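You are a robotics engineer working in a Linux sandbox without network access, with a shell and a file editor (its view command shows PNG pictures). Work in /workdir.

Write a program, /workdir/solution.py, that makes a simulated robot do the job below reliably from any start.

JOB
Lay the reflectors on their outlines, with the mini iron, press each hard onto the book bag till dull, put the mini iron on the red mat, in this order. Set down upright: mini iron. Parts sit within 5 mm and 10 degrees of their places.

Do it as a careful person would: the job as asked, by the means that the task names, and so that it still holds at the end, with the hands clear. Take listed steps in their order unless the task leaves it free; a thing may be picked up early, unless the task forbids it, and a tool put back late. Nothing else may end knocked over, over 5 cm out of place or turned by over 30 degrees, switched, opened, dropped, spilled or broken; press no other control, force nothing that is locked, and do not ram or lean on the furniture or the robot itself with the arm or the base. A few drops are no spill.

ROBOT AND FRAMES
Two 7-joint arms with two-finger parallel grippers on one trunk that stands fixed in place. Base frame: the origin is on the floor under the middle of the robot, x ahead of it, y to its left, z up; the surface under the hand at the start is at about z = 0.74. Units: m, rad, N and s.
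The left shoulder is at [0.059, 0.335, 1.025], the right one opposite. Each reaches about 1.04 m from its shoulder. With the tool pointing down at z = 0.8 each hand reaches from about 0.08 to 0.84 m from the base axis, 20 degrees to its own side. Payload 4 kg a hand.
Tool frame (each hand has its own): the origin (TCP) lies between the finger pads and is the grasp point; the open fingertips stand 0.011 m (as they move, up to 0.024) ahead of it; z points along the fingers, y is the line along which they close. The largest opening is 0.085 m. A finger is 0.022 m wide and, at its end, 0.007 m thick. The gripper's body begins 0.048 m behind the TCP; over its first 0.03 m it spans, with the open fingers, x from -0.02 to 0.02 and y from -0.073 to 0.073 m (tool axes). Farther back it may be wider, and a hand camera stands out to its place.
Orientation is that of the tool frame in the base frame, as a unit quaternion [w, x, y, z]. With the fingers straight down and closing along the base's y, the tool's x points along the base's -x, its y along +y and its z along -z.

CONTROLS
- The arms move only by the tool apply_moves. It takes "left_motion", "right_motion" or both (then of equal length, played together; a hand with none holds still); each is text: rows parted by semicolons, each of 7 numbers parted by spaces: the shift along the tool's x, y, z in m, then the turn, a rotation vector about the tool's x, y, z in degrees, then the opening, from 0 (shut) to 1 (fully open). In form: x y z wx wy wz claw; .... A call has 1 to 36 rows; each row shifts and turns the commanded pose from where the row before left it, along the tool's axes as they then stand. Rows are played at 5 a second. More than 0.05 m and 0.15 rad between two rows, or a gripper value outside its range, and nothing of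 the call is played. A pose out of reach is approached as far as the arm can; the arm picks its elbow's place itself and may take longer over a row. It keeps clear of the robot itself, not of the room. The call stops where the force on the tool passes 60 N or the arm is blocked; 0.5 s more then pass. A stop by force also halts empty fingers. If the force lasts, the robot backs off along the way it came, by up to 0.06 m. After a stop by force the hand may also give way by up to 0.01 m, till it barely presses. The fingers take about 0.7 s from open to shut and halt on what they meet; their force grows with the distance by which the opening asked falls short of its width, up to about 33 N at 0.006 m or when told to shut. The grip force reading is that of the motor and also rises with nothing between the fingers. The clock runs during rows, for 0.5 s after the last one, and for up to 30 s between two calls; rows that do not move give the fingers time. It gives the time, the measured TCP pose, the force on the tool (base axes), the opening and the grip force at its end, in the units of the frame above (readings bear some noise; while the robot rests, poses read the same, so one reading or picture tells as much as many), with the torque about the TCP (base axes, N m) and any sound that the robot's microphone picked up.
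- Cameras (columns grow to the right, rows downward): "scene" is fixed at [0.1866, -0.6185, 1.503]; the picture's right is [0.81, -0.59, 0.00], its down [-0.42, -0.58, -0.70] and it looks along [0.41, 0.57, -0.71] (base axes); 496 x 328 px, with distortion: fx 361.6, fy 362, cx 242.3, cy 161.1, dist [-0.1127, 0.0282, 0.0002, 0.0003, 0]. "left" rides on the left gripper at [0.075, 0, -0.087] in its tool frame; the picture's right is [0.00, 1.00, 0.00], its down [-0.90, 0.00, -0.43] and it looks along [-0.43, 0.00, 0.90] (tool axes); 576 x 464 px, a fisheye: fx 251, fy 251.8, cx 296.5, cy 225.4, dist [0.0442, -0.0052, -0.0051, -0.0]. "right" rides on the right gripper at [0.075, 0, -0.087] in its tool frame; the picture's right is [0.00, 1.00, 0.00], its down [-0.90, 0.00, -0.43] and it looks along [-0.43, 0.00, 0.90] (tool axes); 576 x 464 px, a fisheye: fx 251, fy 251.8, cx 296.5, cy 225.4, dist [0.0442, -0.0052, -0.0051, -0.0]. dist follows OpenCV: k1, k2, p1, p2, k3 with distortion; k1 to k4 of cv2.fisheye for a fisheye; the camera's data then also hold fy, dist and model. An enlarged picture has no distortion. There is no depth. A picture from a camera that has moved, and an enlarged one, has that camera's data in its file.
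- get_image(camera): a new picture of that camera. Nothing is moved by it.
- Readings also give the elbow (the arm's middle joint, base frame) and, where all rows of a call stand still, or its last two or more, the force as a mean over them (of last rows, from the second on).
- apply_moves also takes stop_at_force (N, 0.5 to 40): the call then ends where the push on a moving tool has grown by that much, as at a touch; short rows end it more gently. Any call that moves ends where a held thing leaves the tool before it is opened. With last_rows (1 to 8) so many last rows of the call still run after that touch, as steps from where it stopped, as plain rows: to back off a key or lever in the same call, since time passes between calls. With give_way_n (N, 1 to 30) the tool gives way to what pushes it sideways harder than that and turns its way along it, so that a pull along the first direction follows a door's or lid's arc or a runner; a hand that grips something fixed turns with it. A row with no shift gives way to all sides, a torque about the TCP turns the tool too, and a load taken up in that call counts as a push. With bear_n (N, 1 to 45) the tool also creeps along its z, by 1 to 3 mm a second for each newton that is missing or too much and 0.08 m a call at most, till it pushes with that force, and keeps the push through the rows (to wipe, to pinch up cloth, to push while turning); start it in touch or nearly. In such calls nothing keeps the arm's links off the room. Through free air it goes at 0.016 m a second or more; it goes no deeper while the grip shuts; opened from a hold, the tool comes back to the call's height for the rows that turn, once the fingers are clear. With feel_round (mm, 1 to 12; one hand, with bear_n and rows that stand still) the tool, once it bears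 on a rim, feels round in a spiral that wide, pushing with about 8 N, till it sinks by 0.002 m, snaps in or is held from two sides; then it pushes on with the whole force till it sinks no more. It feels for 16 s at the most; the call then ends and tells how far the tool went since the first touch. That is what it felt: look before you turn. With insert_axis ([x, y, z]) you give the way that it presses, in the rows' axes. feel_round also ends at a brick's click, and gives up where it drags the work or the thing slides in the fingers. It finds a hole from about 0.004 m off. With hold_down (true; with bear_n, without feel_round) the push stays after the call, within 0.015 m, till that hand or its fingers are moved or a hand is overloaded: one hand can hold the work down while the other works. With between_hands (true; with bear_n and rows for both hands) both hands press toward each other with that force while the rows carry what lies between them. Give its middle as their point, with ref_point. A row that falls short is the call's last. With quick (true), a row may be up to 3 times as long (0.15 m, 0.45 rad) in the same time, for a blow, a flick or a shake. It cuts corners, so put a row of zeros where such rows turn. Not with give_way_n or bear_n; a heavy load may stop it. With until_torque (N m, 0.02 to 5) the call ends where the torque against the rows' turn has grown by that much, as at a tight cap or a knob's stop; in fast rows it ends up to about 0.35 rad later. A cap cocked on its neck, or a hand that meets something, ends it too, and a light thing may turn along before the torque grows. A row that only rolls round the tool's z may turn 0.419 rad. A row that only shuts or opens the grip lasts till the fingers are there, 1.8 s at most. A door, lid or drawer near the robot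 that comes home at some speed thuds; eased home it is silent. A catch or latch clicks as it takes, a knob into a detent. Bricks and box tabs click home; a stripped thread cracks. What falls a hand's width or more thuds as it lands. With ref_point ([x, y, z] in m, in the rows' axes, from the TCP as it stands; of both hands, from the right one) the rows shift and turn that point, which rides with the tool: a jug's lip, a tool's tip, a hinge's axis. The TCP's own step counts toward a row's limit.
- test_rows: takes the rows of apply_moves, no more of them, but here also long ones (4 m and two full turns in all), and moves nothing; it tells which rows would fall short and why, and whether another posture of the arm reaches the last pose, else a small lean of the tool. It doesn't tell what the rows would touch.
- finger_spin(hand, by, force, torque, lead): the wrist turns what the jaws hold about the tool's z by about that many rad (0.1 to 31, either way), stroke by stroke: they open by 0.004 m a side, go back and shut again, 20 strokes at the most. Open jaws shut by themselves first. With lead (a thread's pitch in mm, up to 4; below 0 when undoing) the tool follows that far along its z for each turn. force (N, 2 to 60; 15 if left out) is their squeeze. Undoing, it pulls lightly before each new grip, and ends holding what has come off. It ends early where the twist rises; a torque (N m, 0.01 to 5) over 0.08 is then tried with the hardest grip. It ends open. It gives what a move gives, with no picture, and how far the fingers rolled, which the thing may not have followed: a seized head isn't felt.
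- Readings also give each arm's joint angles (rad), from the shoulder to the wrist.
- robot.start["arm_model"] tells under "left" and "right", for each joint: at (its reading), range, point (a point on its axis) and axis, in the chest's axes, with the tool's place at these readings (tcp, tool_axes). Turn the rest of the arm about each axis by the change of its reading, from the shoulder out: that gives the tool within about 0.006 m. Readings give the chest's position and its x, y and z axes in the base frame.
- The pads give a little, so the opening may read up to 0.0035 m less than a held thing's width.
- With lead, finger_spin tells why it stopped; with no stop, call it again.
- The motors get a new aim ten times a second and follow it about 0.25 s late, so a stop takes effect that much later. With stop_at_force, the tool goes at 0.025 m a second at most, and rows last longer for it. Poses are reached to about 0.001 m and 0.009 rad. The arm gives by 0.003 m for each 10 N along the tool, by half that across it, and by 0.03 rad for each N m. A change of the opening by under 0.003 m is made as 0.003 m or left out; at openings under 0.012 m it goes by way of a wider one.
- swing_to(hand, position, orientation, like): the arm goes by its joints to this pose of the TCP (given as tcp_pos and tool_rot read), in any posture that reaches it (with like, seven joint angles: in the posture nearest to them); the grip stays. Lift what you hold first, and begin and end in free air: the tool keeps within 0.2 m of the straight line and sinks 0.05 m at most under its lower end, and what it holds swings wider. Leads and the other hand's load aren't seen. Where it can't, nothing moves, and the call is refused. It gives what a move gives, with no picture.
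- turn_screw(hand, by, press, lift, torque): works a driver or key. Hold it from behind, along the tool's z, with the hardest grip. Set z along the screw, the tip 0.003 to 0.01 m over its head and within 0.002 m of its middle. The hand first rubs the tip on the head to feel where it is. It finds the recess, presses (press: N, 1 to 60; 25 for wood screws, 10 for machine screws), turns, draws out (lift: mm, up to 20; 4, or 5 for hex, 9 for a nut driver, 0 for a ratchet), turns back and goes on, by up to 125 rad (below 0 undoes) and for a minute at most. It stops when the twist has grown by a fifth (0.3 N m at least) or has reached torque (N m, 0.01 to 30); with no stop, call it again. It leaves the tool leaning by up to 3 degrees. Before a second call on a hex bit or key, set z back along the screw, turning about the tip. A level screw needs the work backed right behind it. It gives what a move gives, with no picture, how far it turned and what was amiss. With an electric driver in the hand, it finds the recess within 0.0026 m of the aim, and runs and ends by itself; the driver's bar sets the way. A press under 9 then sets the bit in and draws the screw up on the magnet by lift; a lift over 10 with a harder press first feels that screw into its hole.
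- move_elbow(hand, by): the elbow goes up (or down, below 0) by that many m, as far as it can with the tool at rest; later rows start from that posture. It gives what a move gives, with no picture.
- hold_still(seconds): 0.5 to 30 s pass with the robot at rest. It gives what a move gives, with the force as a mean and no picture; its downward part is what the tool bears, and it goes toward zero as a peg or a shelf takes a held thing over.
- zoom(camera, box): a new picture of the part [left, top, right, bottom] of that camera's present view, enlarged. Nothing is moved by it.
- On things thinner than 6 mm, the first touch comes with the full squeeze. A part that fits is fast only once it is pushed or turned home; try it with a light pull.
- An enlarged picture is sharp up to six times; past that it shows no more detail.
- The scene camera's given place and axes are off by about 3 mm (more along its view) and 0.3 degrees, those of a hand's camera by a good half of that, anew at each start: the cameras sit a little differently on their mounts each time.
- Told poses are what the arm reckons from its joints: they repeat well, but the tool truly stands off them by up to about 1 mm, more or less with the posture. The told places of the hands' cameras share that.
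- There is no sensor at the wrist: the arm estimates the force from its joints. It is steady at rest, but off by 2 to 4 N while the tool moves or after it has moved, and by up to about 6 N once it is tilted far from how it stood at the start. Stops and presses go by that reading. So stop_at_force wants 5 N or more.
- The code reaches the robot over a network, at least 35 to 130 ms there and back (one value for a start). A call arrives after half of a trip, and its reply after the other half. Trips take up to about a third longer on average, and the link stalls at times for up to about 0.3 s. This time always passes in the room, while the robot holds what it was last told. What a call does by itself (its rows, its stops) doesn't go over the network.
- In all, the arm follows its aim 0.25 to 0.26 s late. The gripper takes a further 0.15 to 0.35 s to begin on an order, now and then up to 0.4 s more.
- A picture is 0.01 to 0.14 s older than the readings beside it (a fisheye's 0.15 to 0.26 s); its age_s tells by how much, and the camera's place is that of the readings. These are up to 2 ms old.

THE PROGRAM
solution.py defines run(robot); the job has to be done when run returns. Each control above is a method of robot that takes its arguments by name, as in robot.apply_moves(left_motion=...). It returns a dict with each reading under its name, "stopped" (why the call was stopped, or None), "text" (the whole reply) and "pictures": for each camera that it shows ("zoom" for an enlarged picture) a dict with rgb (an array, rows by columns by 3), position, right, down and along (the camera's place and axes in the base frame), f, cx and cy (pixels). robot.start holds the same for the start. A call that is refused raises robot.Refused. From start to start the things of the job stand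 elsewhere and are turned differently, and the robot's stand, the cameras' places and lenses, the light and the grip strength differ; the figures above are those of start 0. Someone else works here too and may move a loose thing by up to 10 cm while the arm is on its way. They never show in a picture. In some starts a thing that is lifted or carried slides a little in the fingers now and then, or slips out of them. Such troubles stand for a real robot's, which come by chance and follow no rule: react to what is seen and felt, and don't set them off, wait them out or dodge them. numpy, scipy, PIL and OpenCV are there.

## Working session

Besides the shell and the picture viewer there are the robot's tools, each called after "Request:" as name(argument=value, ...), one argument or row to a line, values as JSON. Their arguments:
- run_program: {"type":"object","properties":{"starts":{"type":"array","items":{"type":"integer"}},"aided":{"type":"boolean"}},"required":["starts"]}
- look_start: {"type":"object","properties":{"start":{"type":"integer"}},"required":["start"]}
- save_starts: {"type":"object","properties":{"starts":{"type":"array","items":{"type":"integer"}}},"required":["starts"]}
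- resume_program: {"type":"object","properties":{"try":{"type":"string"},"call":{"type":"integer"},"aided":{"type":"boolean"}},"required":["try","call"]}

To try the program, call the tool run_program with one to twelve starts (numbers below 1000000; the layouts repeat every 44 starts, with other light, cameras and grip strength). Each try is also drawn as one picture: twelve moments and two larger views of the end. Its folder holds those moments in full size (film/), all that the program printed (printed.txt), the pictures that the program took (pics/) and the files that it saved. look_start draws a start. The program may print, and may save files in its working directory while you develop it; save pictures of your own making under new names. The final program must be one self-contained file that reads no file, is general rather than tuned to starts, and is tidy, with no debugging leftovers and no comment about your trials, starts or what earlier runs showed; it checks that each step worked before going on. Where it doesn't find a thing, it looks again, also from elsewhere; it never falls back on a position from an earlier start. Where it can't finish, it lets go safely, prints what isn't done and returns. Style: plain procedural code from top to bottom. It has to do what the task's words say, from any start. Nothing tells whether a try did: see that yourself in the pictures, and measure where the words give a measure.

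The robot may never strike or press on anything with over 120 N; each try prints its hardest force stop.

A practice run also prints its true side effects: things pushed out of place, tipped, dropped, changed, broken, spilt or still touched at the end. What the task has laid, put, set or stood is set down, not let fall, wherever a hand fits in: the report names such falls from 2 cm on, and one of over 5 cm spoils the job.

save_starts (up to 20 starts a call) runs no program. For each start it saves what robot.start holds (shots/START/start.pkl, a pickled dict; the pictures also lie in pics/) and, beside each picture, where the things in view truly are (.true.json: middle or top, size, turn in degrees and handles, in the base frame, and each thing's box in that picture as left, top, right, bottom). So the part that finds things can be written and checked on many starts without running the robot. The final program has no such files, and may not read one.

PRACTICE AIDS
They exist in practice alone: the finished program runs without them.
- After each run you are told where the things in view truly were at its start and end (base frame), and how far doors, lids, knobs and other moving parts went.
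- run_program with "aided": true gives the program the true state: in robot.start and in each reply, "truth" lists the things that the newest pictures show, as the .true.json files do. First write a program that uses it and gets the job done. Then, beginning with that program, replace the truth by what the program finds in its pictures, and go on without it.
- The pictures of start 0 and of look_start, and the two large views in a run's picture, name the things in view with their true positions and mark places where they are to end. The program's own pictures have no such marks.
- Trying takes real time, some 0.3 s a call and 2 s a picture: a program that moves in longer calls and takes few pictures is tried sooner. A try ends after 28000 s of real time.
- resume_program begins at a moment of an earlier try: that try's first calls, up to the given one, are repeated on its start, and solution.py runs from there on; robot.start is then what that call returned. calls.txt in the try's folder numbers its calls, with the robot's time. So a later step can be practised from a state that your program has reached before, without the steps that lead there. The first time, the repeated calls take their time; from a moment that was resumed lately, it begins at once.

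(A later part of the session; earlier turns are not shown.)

View /workdir/dev/m_left_0.png

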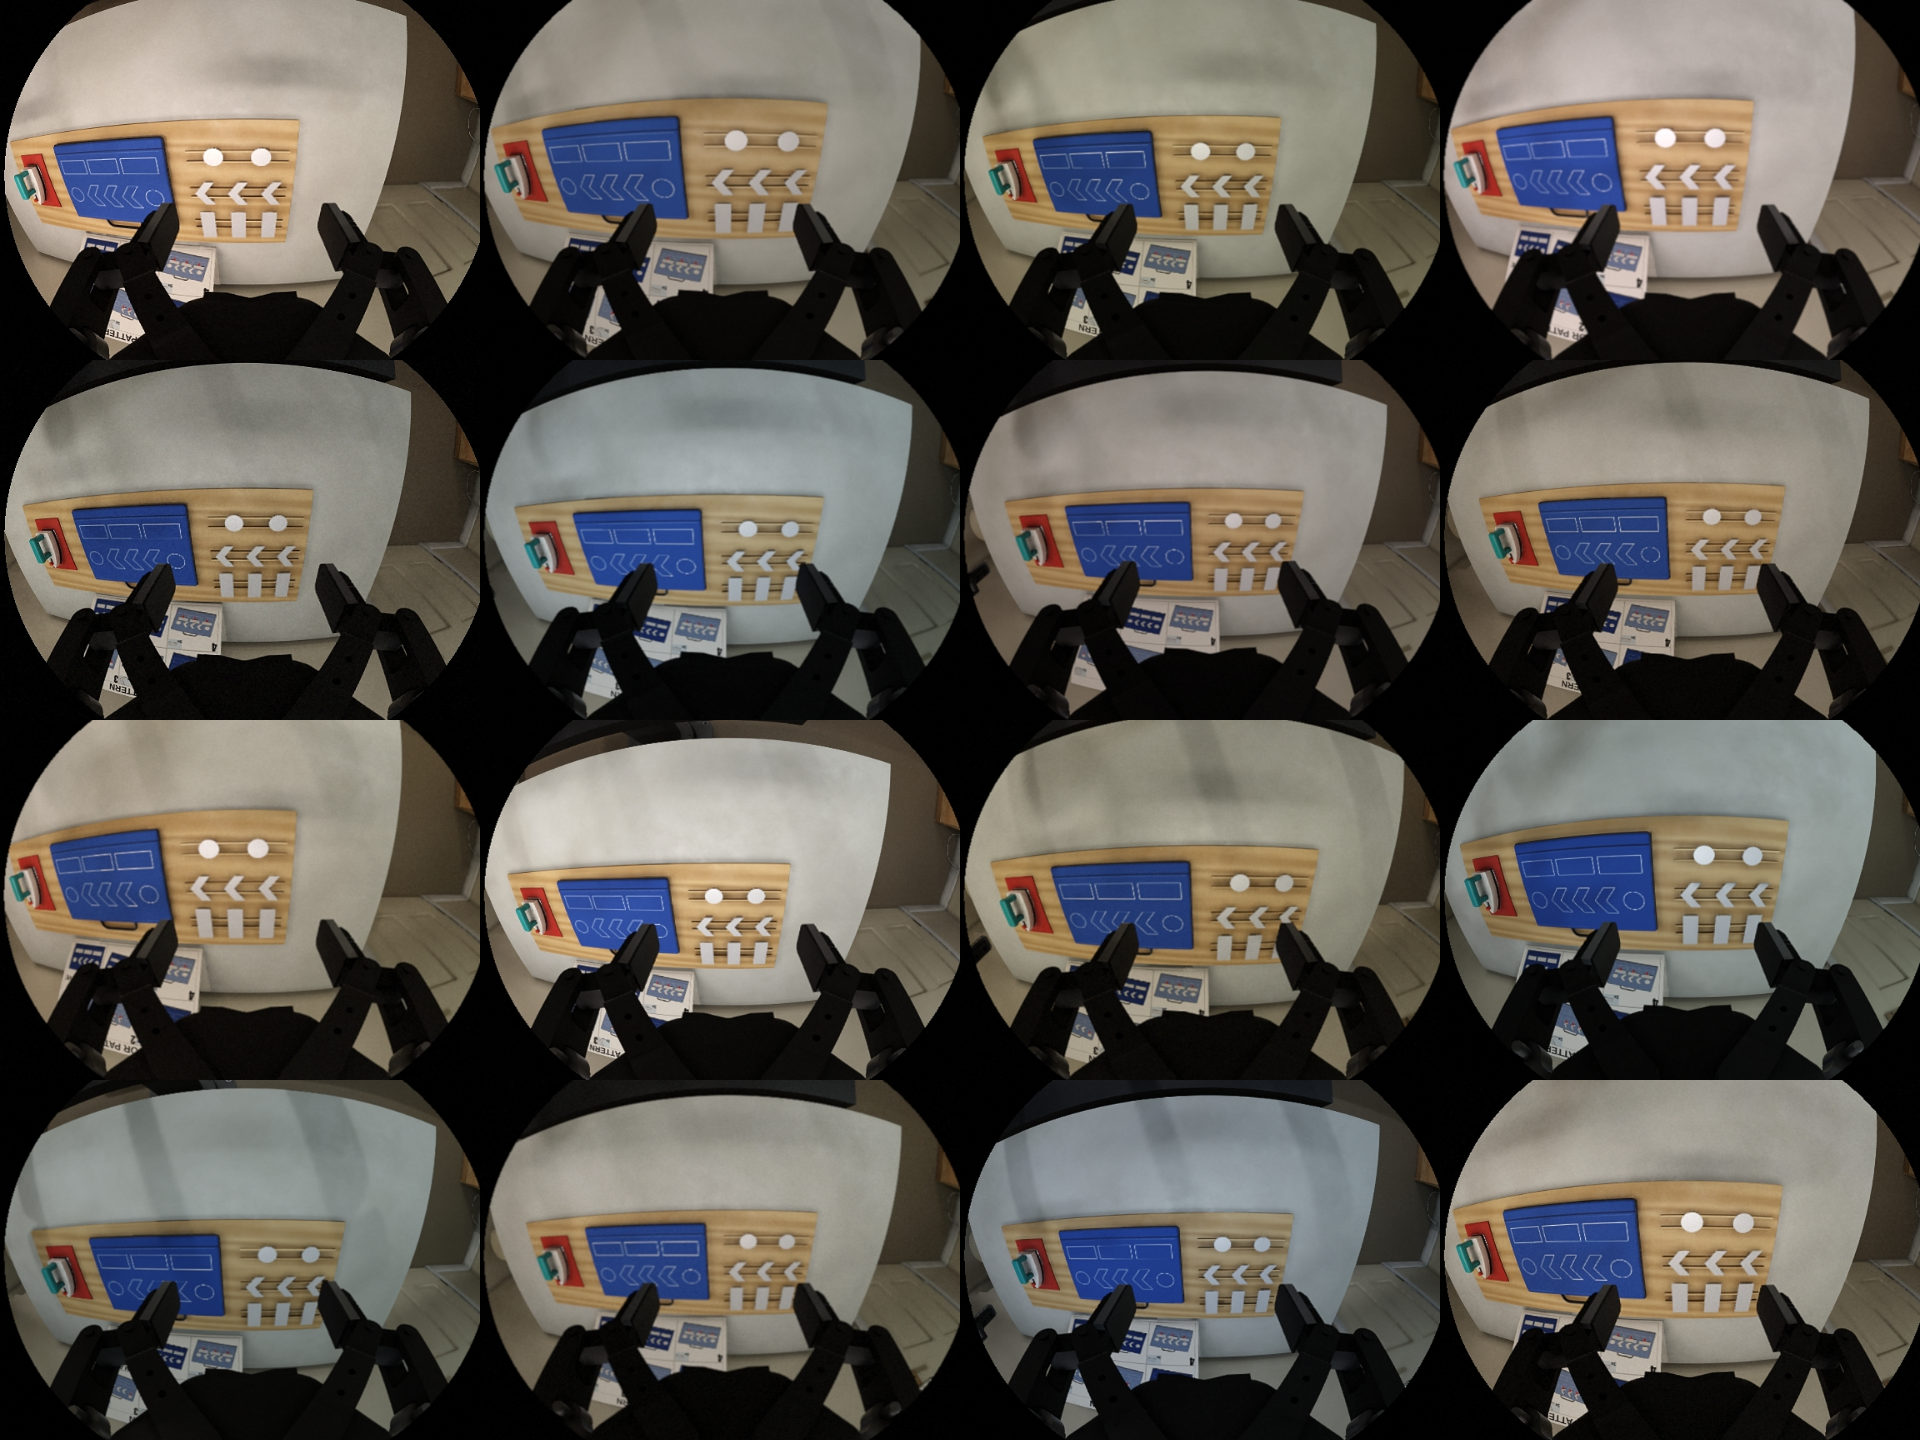

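View /workdir/dev/m_scene_0.png

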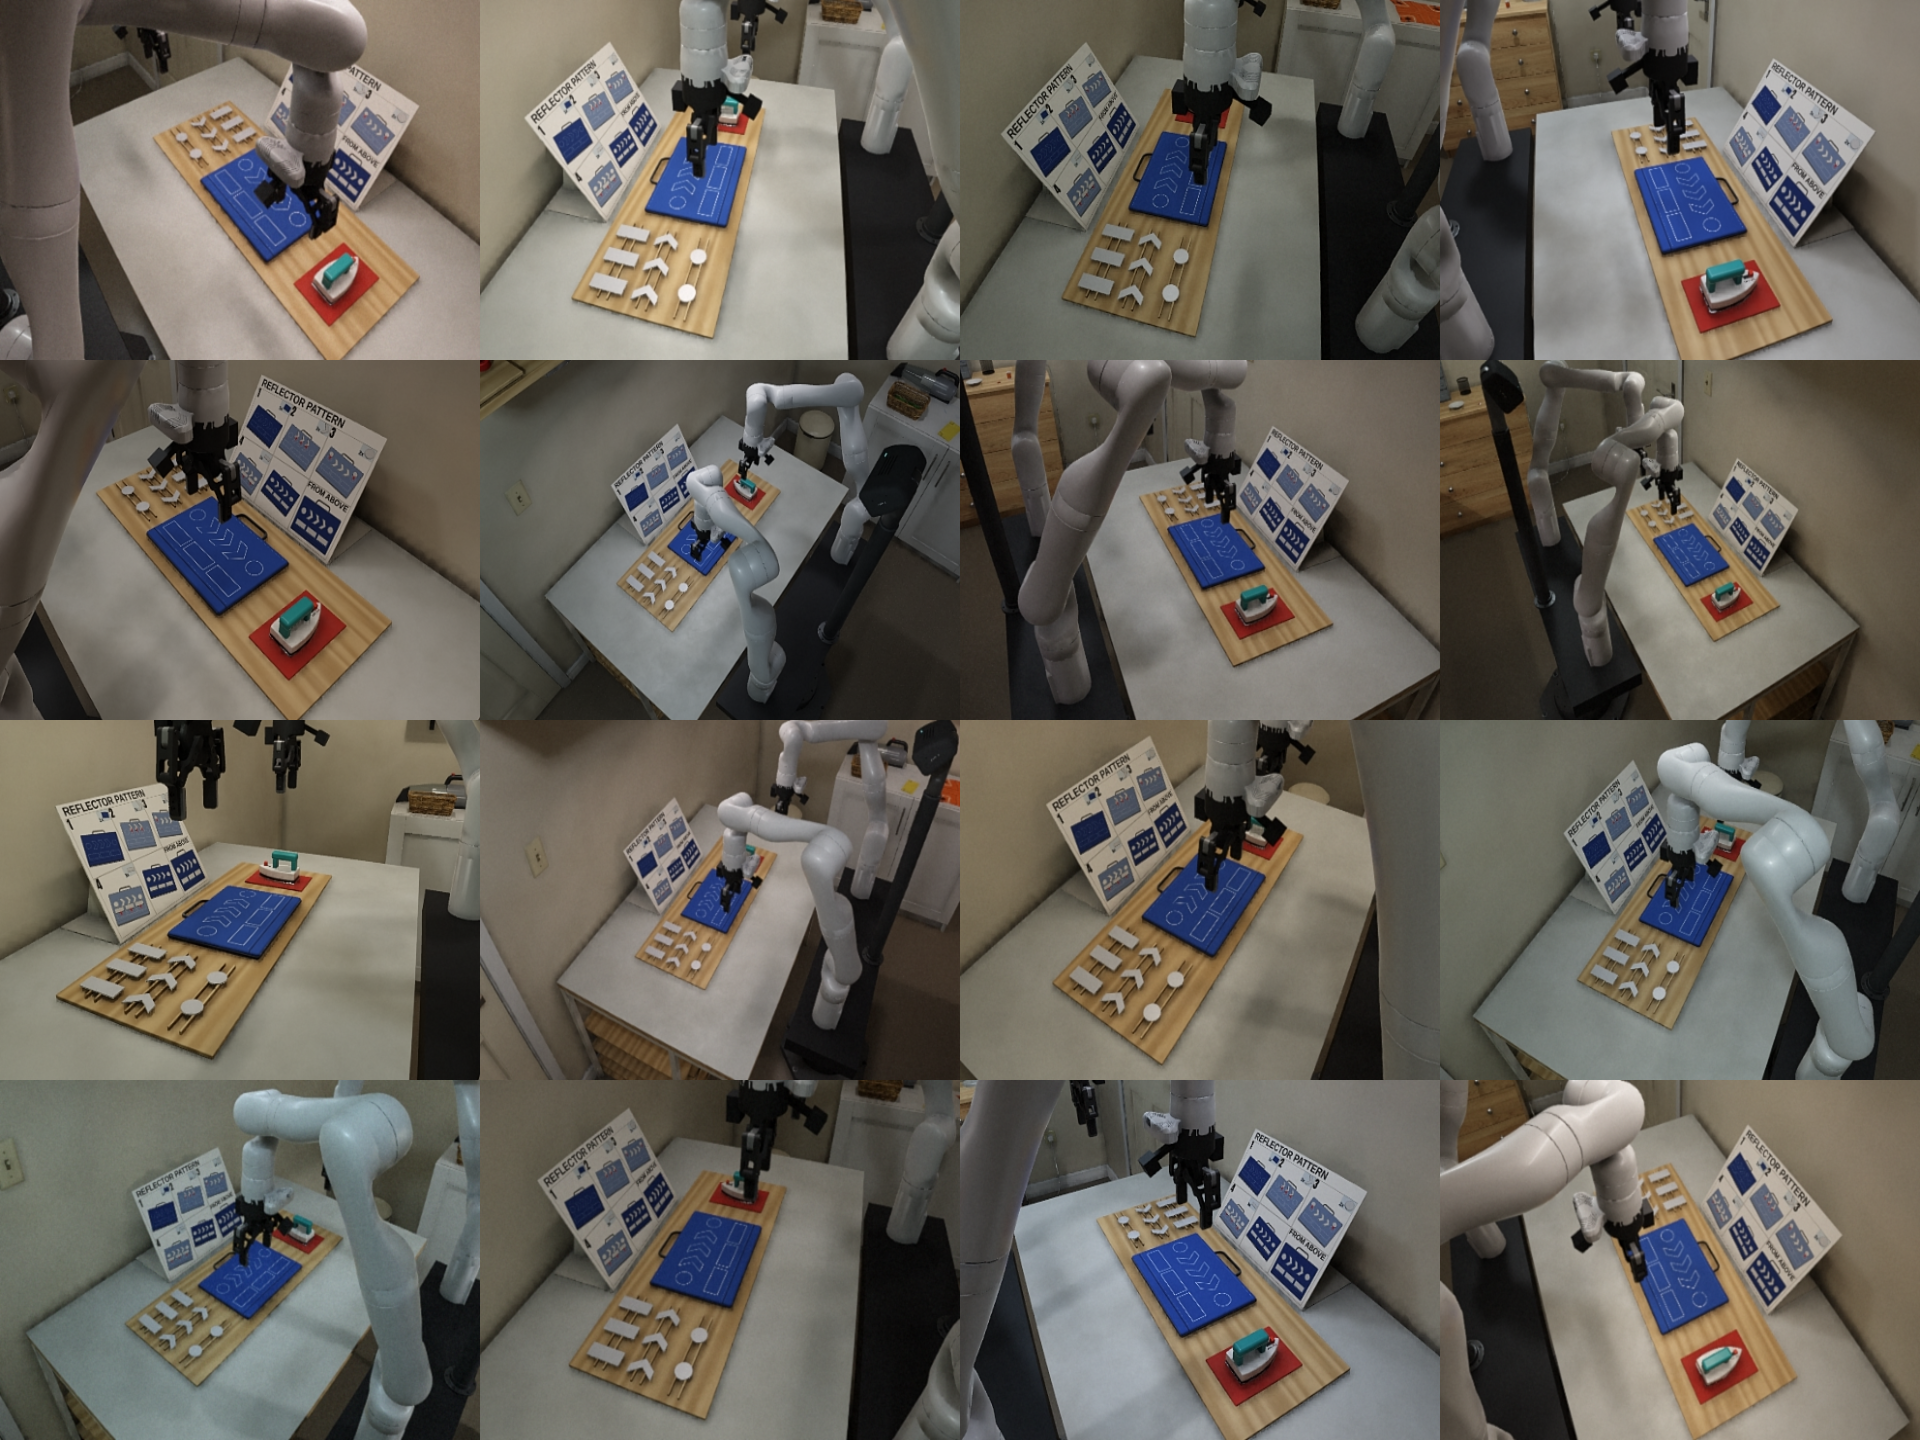

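```bash
cd /workdir; grep -o '{"name": "reflector leaflet[^}]*}' shots/*/pics/000_scene.true.json | head -3; cat > solution.py <<'E'
import numpy as np
from PIL import Image
def run(robot):
    print(robot.start.keys())
    print(robot.start.get('truth'))
    def z(c,box,n):
        r=robot.zoom(camera=c,box=box)
        p=r['pictures']['zoom']
        print(n,{k:(v if k!='rgb' else v.shape) for k,v in p.items()}, r['time'] if 'time' in r else None, r.keys())
    z('scene',[50,50,230,215],'leaf')
    z('scene',[55,55,150,140],'leaf')
    z('scene',[110,55,205,140],'leaf')
    z('scene',[80,120,175,205],'leaf')
    z('scene',[135,100,230,185],'leaf')
    z('scene',[240,105,330,165],'iron')
    z('scene',[60,200,250,310],'parts')
    z('left',[210,130,370,320],'parts')
    z('right',[100,160,250,300],'iron')
E
```

```text
shots/10/pics/000_scene.true.json:{"name": "reflector leaflet", "centre": [0.88, -0.099, 0.873], "size": [0.42, 0.193, 0.265], "yaw": -89.0, "tilt": 0, "foot_top_z": [0.74, 1.005], "box": [87, 14, 239, 180]}
shots/11/pics/000_scene.true.json:{"name": "reflector leaflet", "centre": [0.882, -0.074, 0.873], "size": [0.42, 0.193, 0.265], "yaw": -90.0, "tilt": 0, "foot_top_z": [0.74, 1.005], "box": [127, 37, 234, 178]}
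shots/14/pics/000_scene.true.json:{"name": "reflector leaflet", "centre": [0.878, -0.049, 0.873], "size": [0.42, 0.193, 0.265], "yaw": -89.0, "tilt": 0, "foot_top_z": [0.74, 1.005], "box": [262, 44, 421, 212]}
```

Request:
run_program(
  starts=[8],
  aided=true,
)

```text
start 8: the program ran to its end; ended at 1 s after 9 calls; force stops 0; side effects: none; picture: runs/005_start8/film.png
truly, at the start (base frame, m): book bag middle [0.604, -0.03, 0.756], turned -90.0 degrees; reflective chevron middle [0.607, 0.333, 0.757], turned -90.0 degrees; reflective chevron middle [0.607, 0.265, 0.757], turned -90.0 degrees; reflective chevron middle [0.607, 0.197, 0.757], turned -90.0 degrees; reflective dot middle [0.522, 0.31, 0.757], turned -90.0 degrees; reflective dot middle [0.522, 0.22, 0.757], turned -90.0 degrees; reflective bar middle [0.697, 0.333, 0.757], turned -90.0 degrees; reflective bar middle [0.697, 0.265, 0.757], turned -90.0 degrees; reflective bar middle [0.697, 0.197, 0.757], turned -90.0 degrees; mini iron middle [0.591, -0.32, 0.792], turned 0.0 degrees; red mat top [0.587, -0.32, 0.754], turned 0.0 degrees; mini iron slider middle [0.631, -0.32, 0.792], slid to 0.011 (shut 0.0, open 0.011); reflector board middle [0.607, -0.03, 0.748], turned -90.0 degrees; red mat middle [0.587, -0.32, 0.751], turned 0.0 degrees; reflector leaflet middle [0.88, -0.03, 0.873], turned -90.0 degrees
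truly, at the end (base frame, m): book bag middle [0.604, -0.03, 0.756], turned -90.0 degrees; reflective chevron middle [0.607, 0.333, 0.757], turned -90.0 degrees; reflective chevron middle [0.607, 0.265, 0.757], turned -90.0 degrees; reflective chevron middle [0.607, 0.197, 0.757], turned -90.0 degrees; reflective dot middle [0.522, 0.31, 0.757], turned -90.0 degrees; reflective dot middle [0.522, 0.22, 0.757], turned -90.0 degrees; reflective bar middle [0.697, 0.333, 0.757], turned -90.0 degrees; reflective bar middle [0.697, 0.265, 0.757], turned -90.0 degrees; reflective bar middle [0.697, 0.197, 0.757], turned -90.0 degrees; mini iron middle [0.591, -0.32, 0.792], turned 0.0 degrees; red mat top [0.587, -0.32, 0.754], turned 0.0 degrees; mini iron slider middle [0.631, -0.32, 0.792], slid to 0.011 (shut 0.0, open 0.011); reflector board middle [0.607, -0.03, 0.748], turned -90.0 degrees; red mat middle [0.587, -0.32, 0.751], turned 0.0 degrees; reflector leaflet middle [0.88, -0.03, 0.873], turned -90.0 degrees
truly, parts that move: mini iron slider slides from 0 (shut) to 11 (open) mm: 11 at the start, 11 to 11 on the way, 11 at the end
: array([-0.1515,  0.3231, -0.9341]), 'along': array([ 0.3966, -0.8458, -0.3569]), 'f': 1504.9, 'cx': 568.9, 'cy': 402.8, 'age_s': 0.106, 'rgb': (324, 496, 3)} None dict_keys(['stopped', 'text', '3.73 times; it has an f, cx and cy of its own', 'truth', 'pictures'])
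leaf {'position': array([0.2274, 0.7759, 1.1338]), 'right': array([-0.9054, -0.4246,  0.    ]), 'down': array([-0.1515,  0.3231, -0.9341]), 'along': array([ 0.3966, -0.8458, -0.3569]), 'f': 1514.2, 'cx': 684.8, 'cy': 156.8, 'age_s': 0.072, 'rgb': (324, 496, 3)} None dict_keys(['stopped', 'text', '3.75 times; it has an f, cx and cy of its own', 'truth', 'pictures'])
leaf {'position': array([0.2274, 0.7759, 1.1338]), 'right': array([-0.9054, -0.4246,  0.    ]), 'down': array([-0.1515,  0.3231, -0.9341]), 'along': array([ 0.3966, -0.8458, -0.3569]), 'f': 1526.6, 'cx': 476.0, 'cy': 233.2, 'age_s': 0.096, 'rgb': (324, 496, 3)} None dict_keys(['stopped', 'text', '3.78 times; it has an f, cx and cy of its own', 'truth', 'pictures'])
iron {'position': array([0.2274, 0.7759, 1.1338]), 'right': array([-0.9054, -0.4246,  0.    ]), 'down': array([-0.1515,  0.3231, -0.9341]), 'along': array([ 0.3966, -0.8458, -0.3569]), 'f': 2171.9, 'cx': 16.5, 'cy': 303.4, 'age_s': 0.042, 'rgb': (324, 496, 3)} None dict_keys(['stopped', 'text', '5.38 times; it has an f, cx and cy of its own', 'truth', 'pictures'])
parts {'position': array([0.2274, 0.7759, 1.1338]), 'right': array([-0.9054, -0.4246,  0.    ]), 'down': array([-0.1515,  0.3231, -0.9341]), 'along': array([ 0.3966, -0.8458, -0.3569]), 'f': 1015.4, 'cx': 476.3, 'cy': -80.9, 'age_s': 0.056, 'rgb': (324, 496, 3)} None dict_keys(['stopped', 'text', '2.51 times; it has an f, cx and cy of its own', 'truth', 'pictures'])
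parts {'position': array([0.4406, 0.2894, 1.134 ]), 'right': array([-0.0012,  1.    ,  0.0012]), 'down': array([9.028e-01, 5.000e-04, 4.300e-01]), 'along': array([ 0.43  ,  0.0016, -0.9028]), 'f': 704.9, 'cx': 308.7, 'cy': 289.0, 'age_s': 0.189, 'rgb': (576, 576, 3)} None dict_keys(['stopped', 'text', '2.81 times; it has an f, cx and cy of its own', 'truth', 'pictures'])
iron {'position': array([ 0.4477, -0.1553,  1.1113]), 'right': array([-3.e-04,  1.e+00,  9.e-04]), 'down': array([ 9.029e-01, -1.000e-04,  4.297e-01]), 'along': array([ 4.297e-01,  9.000e-04, -9.029e-01]), 'f': 713.6, 'cx': 709.5, 'cy': 270.3, 'age_s': 0.224, 'rgb': (576, 576, 3)} None dict_keys(['stopped', 'text', '2.84 times; it has an f, cx and cy of its own', 'truth', 'pictures'])
```

```bash
cd /workdir; ls runs/005_start8 runs/005_start8/pics; head -c 3500 runs/005_start8/printed.txt; cat runs/005_start8/calls.txt; cat > dev/mont.py <<'E'
import sys,cv2,numpy as np
# usage: mont.py out cols width files...
out=sys.argv[1];cols=int(sys.argv[2]);w=int(sys.argv[3]);fs=sys.argv[4:]
ims=[cv2.imread(f) for f in fs]
ims=[cv2.resize(i,(w,int(round(i.shape[0]*w/i.shape[1]))),interpolation=cv2.INTER_CUBIC if i.shape[1]<w else cv2.INTER_AREA) for i in ims]
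for i,f in zip(ims,fs): cv2.putText(i,f.split('/')[-1][:-4],(3,14),0,0.5,(0,255,255),1)
rows=[]
for r in range(0,len(ims),cols):
    g=ims[r:r+cols];h=max(i.shape[0] for i in g)
    row=np.zeros((h,w*cols,3),np.uint8)
    for k,i in enumerate(g): row[:i.shape[0],k*w:k*w+w]=i
    rows.append(row)
cv2.imwrite(out,np.vstack(rows))
E
python3 dev/mont.py dev/a.png 3 600 runs/005_start8/pics/*zoom*.png
```

```text
runs/005_start8:
calls.txt
film
film.png
pics
printed.txt
solution.py

runs/005_start8/pics:
000_left.json
000_left.png
000_right.json
000_right.png
000_scene.json
000_scene.png
001_zoom.json
001_zoom.png
002_zoom.json
002_zoom.png
003_zoom.json
003_zoom.png
004_zoom.json
004_zoom.png
005_zoom.json
005_zoom.png
006_zoom.json
006_zoom.png
007_zoom.json
007_zoom.png
008_zoom.json
008_zoom.png
009_zoom.json
009_zoom.png
dict_keys(['stopped', 'text', 'time', 'left_tcp_pos', 'left_tool_rot', 'left_force', 'left_ft_torque', 'left_opening', 'left_finger_force', 'left_joint angles', 'left_elbow', 'right_tcp_pos', 'right_tool_rot', 'right_force', 'right_ft_torque', 'right_opening', 'right_finger_force', 'right_joint angles', 'right_elbow', 'chest position', 'chest axes', 'truth', 'pictures', 'arm_model'])
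[{'name': 'book bag', 'centre': [0.604, -0.03, 0.756], 'size': [0.31, 0.254, 0.017], 'yaw': -90.0, 'tilt': 0, 'foot_top_z': [0.748, 0.765]}, {'name': 'reflective chevron', 'centre': [0.607, 0.333, 0.757], 'size': [0.041, 0.056, 0.002], 'yaw': -90.0, 'tilt': 0, 'foot_top_z': [0.756, 0.758]}, {'name': 'reflective chevron', 'centre': [0.607, 0.265, 0.757], 'size': [0.041, 0.056, 0.002], 'yaw': -90.0, 'tilt': 0, 'foot_top_z': [0.756, 0.758]}, {'name': 'reflective chevron', 'centre': [0.607, 0.197, 0.757], 'size': [0.041, 0.056, 0.002], 'yaw': -90.0, 'tilt': 0, 'foot_top_z': [0.756, 0.758]}, {'name': 'reflective dot', 'centre': [0.522, 0.31, 0.757], 'size': [0.038, 0.038, 0.002], 'yaw': -90.0, 'tilt': 0, 'foot_top_z': [0.756, 0.758]}, {'name': 'reflective dot', 'centre': [0.522, 0.22, 0.757], 'size': [0.038, 0.038, 0.002], 'yaw': -90.0, 'tilt': 0, 'foot_top_z': [0.756, 0.758]}, {'name': 'reflective bar', 'centre': [0.697, 0.333, 0.757], 'size': [0.032, 0.08, 0.002], 'yaw': -90.0, 'tilt': 0, 'foot_top_z': [0.756, 0.758]}, {'name': 'reflective bar', 'centre': [0.697, 0.265, 0.757], 'size': [0.032, 0.08, 0.002], 'yaw': -90.0, 'tilt': 0, 'foot_top_z': [0.756, 0.758]}, {'name': 'reflective bar', 'centre': [0.697, 0.197, 0.757], 'size': [0.032, 0.08, 0.002], 'yaw': -90.0, 'tilt': 0, 'foot_top_z': [0.756, 0.758]}, {'name': 'mini iron', 'centre': [0.591, -0.32, 0.792], 'size': [0.123, 0.07, 0.076], 'yaw': 0.0, 'tilt': 0, 'foot_top_z': [0.754, 0.83], 'handles': [[0.57, -0.32, 0.82]]}, {'name': 'red mat', 'top': [0.587, -0.32, 0.754], 'size': [0.18, 0.12], 'yaw': 0.0}, {'name': 'mini iron slider', 'centre': [0.631, -0.32, 0.792], 'moves': 'slides', 'axis': [1.0, 0.0, 0.0], 'now': 0.011, 'shut_open': [0.0, 0.011]}, {'name': 'reflector board', 'centre': [0.607, -0.03, 0.748], 'size': [0.82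, 0.32, 0.016], 'yaw': -90.0, 'tilt': 0, 'foot_top_z': [0.74, 0.756]}, {'name': 'red mat', 'centre': [0.587, -0.32, 0.751], 'size': [0.18, 0.12, 0.005], 'yaw': 0.0, 'tilt': 0, 'foot_top_z': [0.749, 0.754]}, {'name': 'reflector leaflet', 'centre': [0.88, -0.03, 0.873], 'size': [0.42, 0.193, 0.265], 'yaw': -90.0, 'tilt': 0, 'foot_top_z': [0.74, 1.005]}]
leaf {'position': array([0.2274, 0.7759, 1.1338]), 'right': array([-0.9054, -0.4246,  0.    ]), 'down': array([-0.1515,  0.3231, -0.9341]), 'along': array([ 0.3966, -0.8458, -0.3569]), 'f': 770.0, 'cx': 449.3, 'cy': 218.8, 'age_s': 0.059, 'rgb': (324, 496, 3)} None dict_keys(['stopped', 'text', '1.91 times; it has an f, cx and cy of its own', 'truth', 'pictures'])
leaf {'position': array([0.2274, 0.7759, 1.1338]), 'right': array([-0.9054, -0.4246,  0.    ]), 'down': array([-0.1515,  0.3231, -0.9341]), 'along': array([ 0.3966, -0.8458, -0.3569]), 'f': 1483.9, 'cx': 773.9, 'cy': 402.0, 'age_s': 0.082, 'rgb': (324, 496, 3)} None dict_keys(['stopped', 'text', '3.67 times; it has an f, cx and cy of its own', 'truth', 'pictures'])
leaf {'position': array([0.2274, 0.7759, 1.1338]), 'right': array([-0.9054, -0.4246,  0.    ]), 'down': array([-0.1515,  0.3231, -0.9341]), 'along': array([ 0.3966, -0.8458, -0.3569]), 'f': 1504.9, 'cx': 568.9, 'cy': 402.1 0.1 s zoom
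2 0.1 s zoom
3 0.2 s zoom
4 0.3 s zoom
5 0.4 s zoom
6 0.5 s zoom
7 0.6 s zoom
8 0.7 s zoom
9 0.8 s zoom
```

View /workdir/dev/a.png

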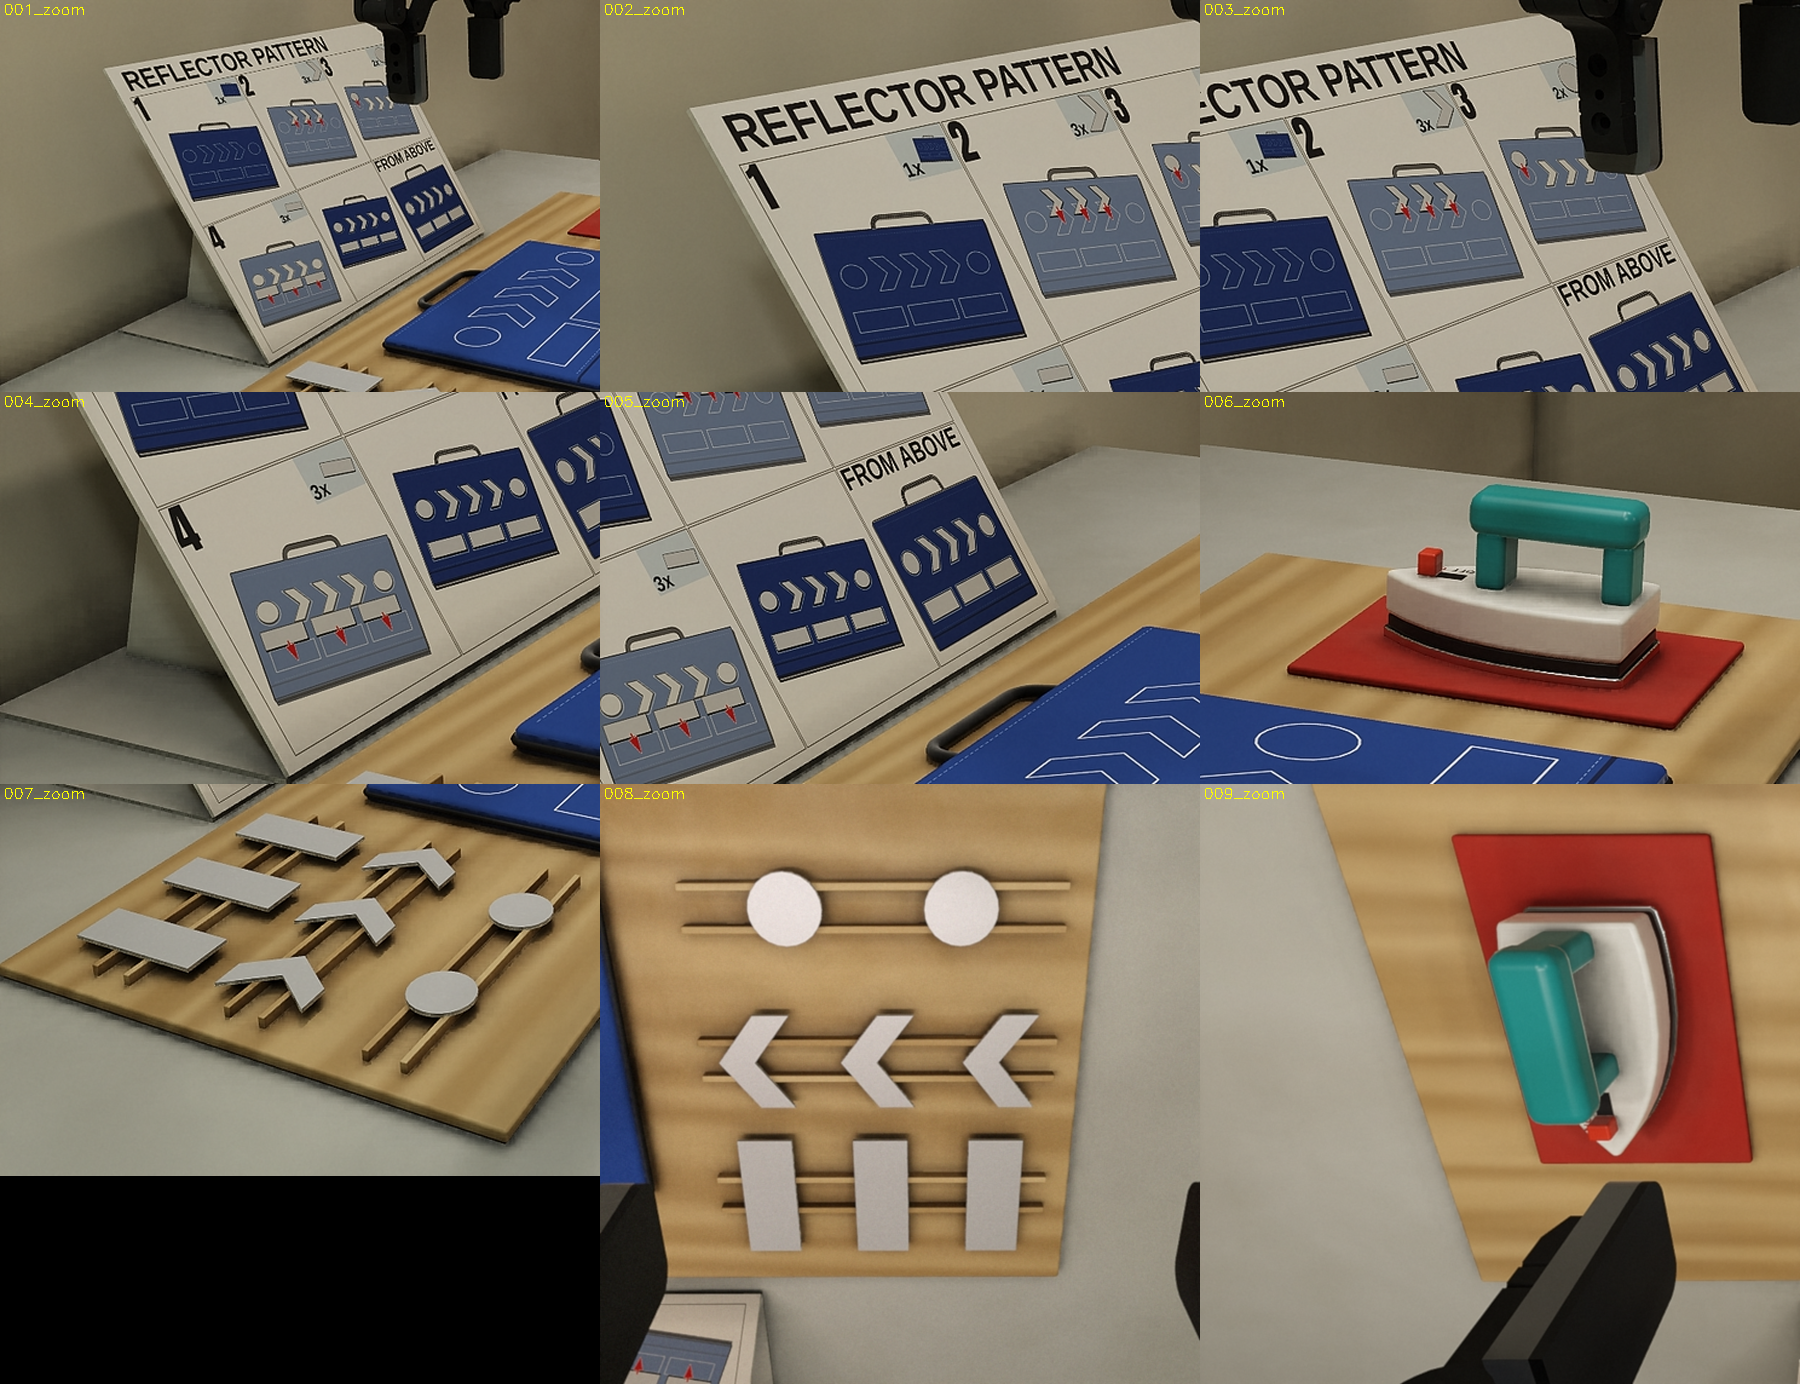

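```bash
cd /workdir; cat > dev/lib0.py <<'E'
import numpy as np, cv2
from scipy.spatial.transform import Rotation as Rot
np.set_printoptions(precision=4,suppress=True,linewidth=200)
S={}
def note(r):
    if 'left_tcp_pos' in r or 'right_tcp_pos' in r:
        S.update({k:v for k,v in r.items() if k!='pictures'})
    return r
def pose(h):
    q=S[h+'_tool_rot']
    return np.array(S[h+'_tcp_pos'],float),Rot.from_quat([q[1],q[2],q[3],q[0]]).as_matrix()
def down(yaw=0,tilt=0):
    return Rot.from_euler('z',yaw,degrees=True).as_matrix()@np.diag([-1.,1,-1])@Rot.from_euler('y',tilt,degrees=True).as_matrix()
def rows_to(h,p,R,claw,step=0.04,turn=0.13,n=None):
    p0,R0=pose(h)
    rv=Rot.from_matrix(R0.T@R).as_rotvec()
    if n is None: n=max(1,int(np.ceil(max(np.linalg.norm(p-p0)/step,np.linalg.norm(rv)/turn))))
    out=[];Rc=R0
    for i in range(n):
        d=Rc.T@(p-p0)/n
        out.append([*d,*np.degrees(rv/n),claw]);Rc=Rc@Rot.from_rotvec(rv/n).as_matrix()
    return out
def txt(rows): return ';'.join(' '.join(f'{v:.6f}' for v in r) for r in rows)
def move(robot,h,p,R,w,still=0,step=0.04,**kw):
    p=np.array(p,float)
    rows=rows_to(h,p,R,min(1,w/0.085),step)+[[0,0,0,0,0,0,min(1,w/0.085)]]*still
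    for i in range(0,len(rows),36):
        r=note(robot.apply_moves(**{h+'_motion':txt(rows[i:i+36])},**kw))
    q,Q=pose(h)
    print(f"t={r['time']} {h} aim {p} got {q} err {1000*(q-p)} rot {np.degrees(Rot.from_matrix(Q@R.T).as_rotvec())} open {S[h+'_opening']} ff {S[h+'_finger_force']} F {S[h+'_force']} stop {r['stopped']}")
    return r
def truth(r,name): return [t for t in r['truth'] if t['name']==name and 'centre' in t]
E
cat dev/lib0.py > solution.py; cat >> solution.py <<'E'
def run(robot):
    note(robot.start)
    r=move(robot,'left',[0.57,0.265,0.92],down(0),0.085)
    print(r['text']); print(r['pictures'].keys())
    robot.zoom(camera='left',box=[150,80,450,380])
    r=move(robot,'left',[0.6,0.265,0.82],down(0),0.085)
    robot.zoom(camera='left',box=[220,180,380,340])
    r=move(robot,'left',[0.58,-0.03,0.92],down(0),0.085)
    robot.zoom(camera='left',box=[130,60,470,400])
    r=move(robot,'left',[0.48,0.13,0.92],down(0),0.085)
    for w in [0.085,0.07,0.056,0.044,0.032,0.016,0.0]:
        move(robot,'left',[0.48,0.13,0.785],down(0),w,still=4)
        r=move(robot,'left',[0.48,0.13,0.75],down(0),w,step=0.003,stop_at_force=6)
        print(r['text'])
        r=note(robot.hold_still(seconds=0.5));print(r['left_tcp_pos'],r['left_force'])
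    move(robot,'left',[0.48,0.13,0.9],down(0),0.085)
    print(robot.test_rows(left_motion='0 0 0 0 0 90 1;0 0 0 0 0 -180 1')['text'])
    print(robot.test_rows(left_motion='-0.2 -0.4 0.1 0 0 0 1'))
    r=move(robot,'right',[0.56,-0.32,0.95],down(0),0.085)
    robot.zoom(camera='right',box=[200,130,400,330])
    r=move(robot,'right',[0.6,-0.32,0.88],down(0),0.085)
    robot.zoom(camera='right',box=[200,130,400,330])
E
```

```text
(no output)
```

Request:
run_program(
  starts=[1],
  aided=true,
)

```text
start 1: the program ran to its end; ended at 39 s after 35 calls; force stops 0; side effects: none; picture: runs/006_start1/film.png
truly, at the start (base frame, m): book bag middle [0.604, -0.03, 0.756], turned -90.0 degrees; reflective chevron middle [0.607, 0.333, 0.757], turned -90.0 degrees; reflective chevron middle [0.607, 0.265, 0.757], turned -90.0 degrees; reflective chevron middle [0.607, 0.197, 0.757], turned -90.0 degrees; reflective dot middle [0.522, 0.31, 0.757], turned -90.0 degrees; reflective dot middle [0.522, 0.22, 0.757], turned -90.0 degrees; reflective bar middle [0.697, 0.333, 0.757], turned -90.0 degrees; reflective bar middle [0.697, 0.265, 0.757], turned -90.0 degrees; reflective bar middle [0.697, 0.197, 0.757], turned -90.0 degrees; mini iron middle [0.591, -0.32, 0.792], turned 0.0 degrees; red mat top [0.587, -0.32, 0.754], turned 0.0 degrees; mini iron slider middle [0.631, -0.32, 0.792], slid to 0.011 (shut 0.0, open 0.011); red mat middle [0.587, -0.32, 0.751], turned 0.0 degrees; reflector board middle [0.607, -0.03, 0.748], turned -90.0 degrees
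truly, at the end (base frame, m): book bag middle [0.604, -0.03, 0.756], turned -90.0 degrees; reflective chevron middle [0.607, 0.333, 0.757], turned -90.0 degrees; reflective chevron middle [0.607, 0.265, 0.757], turned -90.0 degrees; reflective chevron middle [0.607, 0.197, 0.757], turned -90.0 degrees; reflective dot middle [0.522, 0.31, 0.757], turned -90.0 degrees; reflective dot middle [0.522, 0.22, 0.757], turned -90.0 degrees; reflective bar middle [0.697, 0.333, 0.757], turned -90.0 degrees; reflective bar middle [0.697, 0.265, 0.757], turned -90.0 degrees; reflective bar middle [0.697, 0.197, 0.757], turned -90.0 degrees; mini iron middle [0.591, -0.32, 0.792], turned 0.0 degrees; red mat top [0.587, -0.32, 0.754], turned 0.0 degrees; mini iron slider middle [0.631, -0.32, 0.792], slid to 0.011 (shut 0.0, open 0.011); red mat middle [0.587, -0.32, 0.751], turned 0.0 degrees; reflector board middle [0.607, -0.03, 0.748], turned -90.0 degrees; reflector leaflet middle [0.884, -0.035, 0.873], turned -89.0 degrees
truly, parts that move: mini iron slider slides from 0 (shut) to 11 (open) mm: 11 at the start, 11 to 11 on the way, 11 at the end
e from here)', 'truth': [{'name': 'book bag', 'centre': [0.604, -0.03, 0.756], 'size': [0.31, 0.254, 0.017], 'yaw': -90.0, 'tilt': 0, 'foot_top_z': [0.748, 0.765]}, {'name': 'reflective chevron', 'centre': [0.607, 0.333, 0.757], 'size': [0.041, 0.056, 0.002], 'yaw': -90.0, 'tilt': 0, 'foot_top_z': [0.756, 0.758]}, {'name': 'reflective chevron', 'centre': [0.607, 0.265, 0.757], 'size': [0.041, 0.056, 0.002], 'yaw': -90.0, 'tilt': 0, 'foot_top_z': [0.756, 0.758]}, {'name': 'reflective chevron', 'centre': [0.607, 0.197, 0.757], 'size': [0.041, 0.056, 0.002], 'yaw': -90.0, 'tilt': 0, 'foot_top_z': [0.756, 0.758]}, {'name': 'reflective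 dot', 'centre': [0.522, 0.31, 0.757], 'size': [0.038, 0.038, 0.002], 'yaw': -90.0, 'tilt': 0, 'foot_top_z': [0.756, 0.758]}, {'name': 'reflective dot', 'centre': [0.522, 0.22, 0.757], 'size': [0.038, 0.038, 0.002], 'yaw': -90.0, 'tilt': 0, 'foot_top_z': [0.756, 0.758]}, {'name': 'reflective bar', 'centre': [0.697, 0.333, 0.757], 'size': [0.032, 0.08, 0.002], 'yaw': -90.0, 'tilt': 0, 'foot_top_z': [0.756, 0.758]}, {'name': 'reflective bar', 'centre': [0.697, 0.265, 0.757], 'size': [0.032, 0.08, 0.002], 'yaw': -90.0, 'tilt': 0, 'foot_top_z': [0.756, 0.758]}, {'name': 'reflective bar', 'centre': [0.697, 0.197, 0.757], 'size': [0.032, 0.08, 0.002], 'yaw': -90.0, 'tilt': 0, 'foot_top_z': [0.756, 0.758]}, {'name': 'mini iron', 'centre': [0.591, -0.32, 0.792], 'size': [0.123, 0.07, 0.076], 'yaw': 0.0, 'tilt': 0, 'foot_top_z': [0.754, 0.83], 'handles': [[0.571, -0.32, 0.82]]}, {'name': 'red mat', 'top': [0.587, -0.32, 0.754], 'size': [0.18, 0.12], 'yaw': 0.0}, {'name': 'reflector board', 'centre': [0.607, -0.03, 0.748], 'size': [0.82, 0.32, 0.016], 'yaw': -90.0, 'tilt': 0, 'foot_top_z': [0.74, 0.756]}, {'name': 'mini iron slider', 'centre': [0.631, -0.32, 0.792], 'moves': 'slides', 'axis': [1.0, 0.0, 0.0], 'now': 0.011, 'shut_open': [0.0, 0.011]}, {'name': 'red mat', 'centre': [0.587, -0.32, 0.751], 'size': [0.18, 0.12, 0.005], 'yaw': 0.0, 'tilt': 0, 'foot_top_z': [0.749, 0.754]}, {'name': 'reflector leaflet', 'centre': [0.884, -0.035, 0.873], 'size': [0.42, 0.193, 0.265], 'yaw': -89.0, 'tilt': 0, 'foot_top_z': [0.74, 1.005]}], 'pictures': {}}
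t=37.5 right aim [ 0.56 -0.32  0.95] got [ 0.5595 -0.3203  0.9494] err [-0.5 -0.3 -0.6] rot [0. 0. 0.] open 0.0852 ff 0.0 F [-1.5, 0.9, 0.8] stop None
t=38.8 right aim [ 0.6  -0.32  0.88] got [ 0.6009 -0.3192  0.88  ] err [0.9 0.8 0. ] rot [0. 0. 0.] open 0.0852 ff 0.0 F [-1.4, 0.3, 0.1] stop None
```

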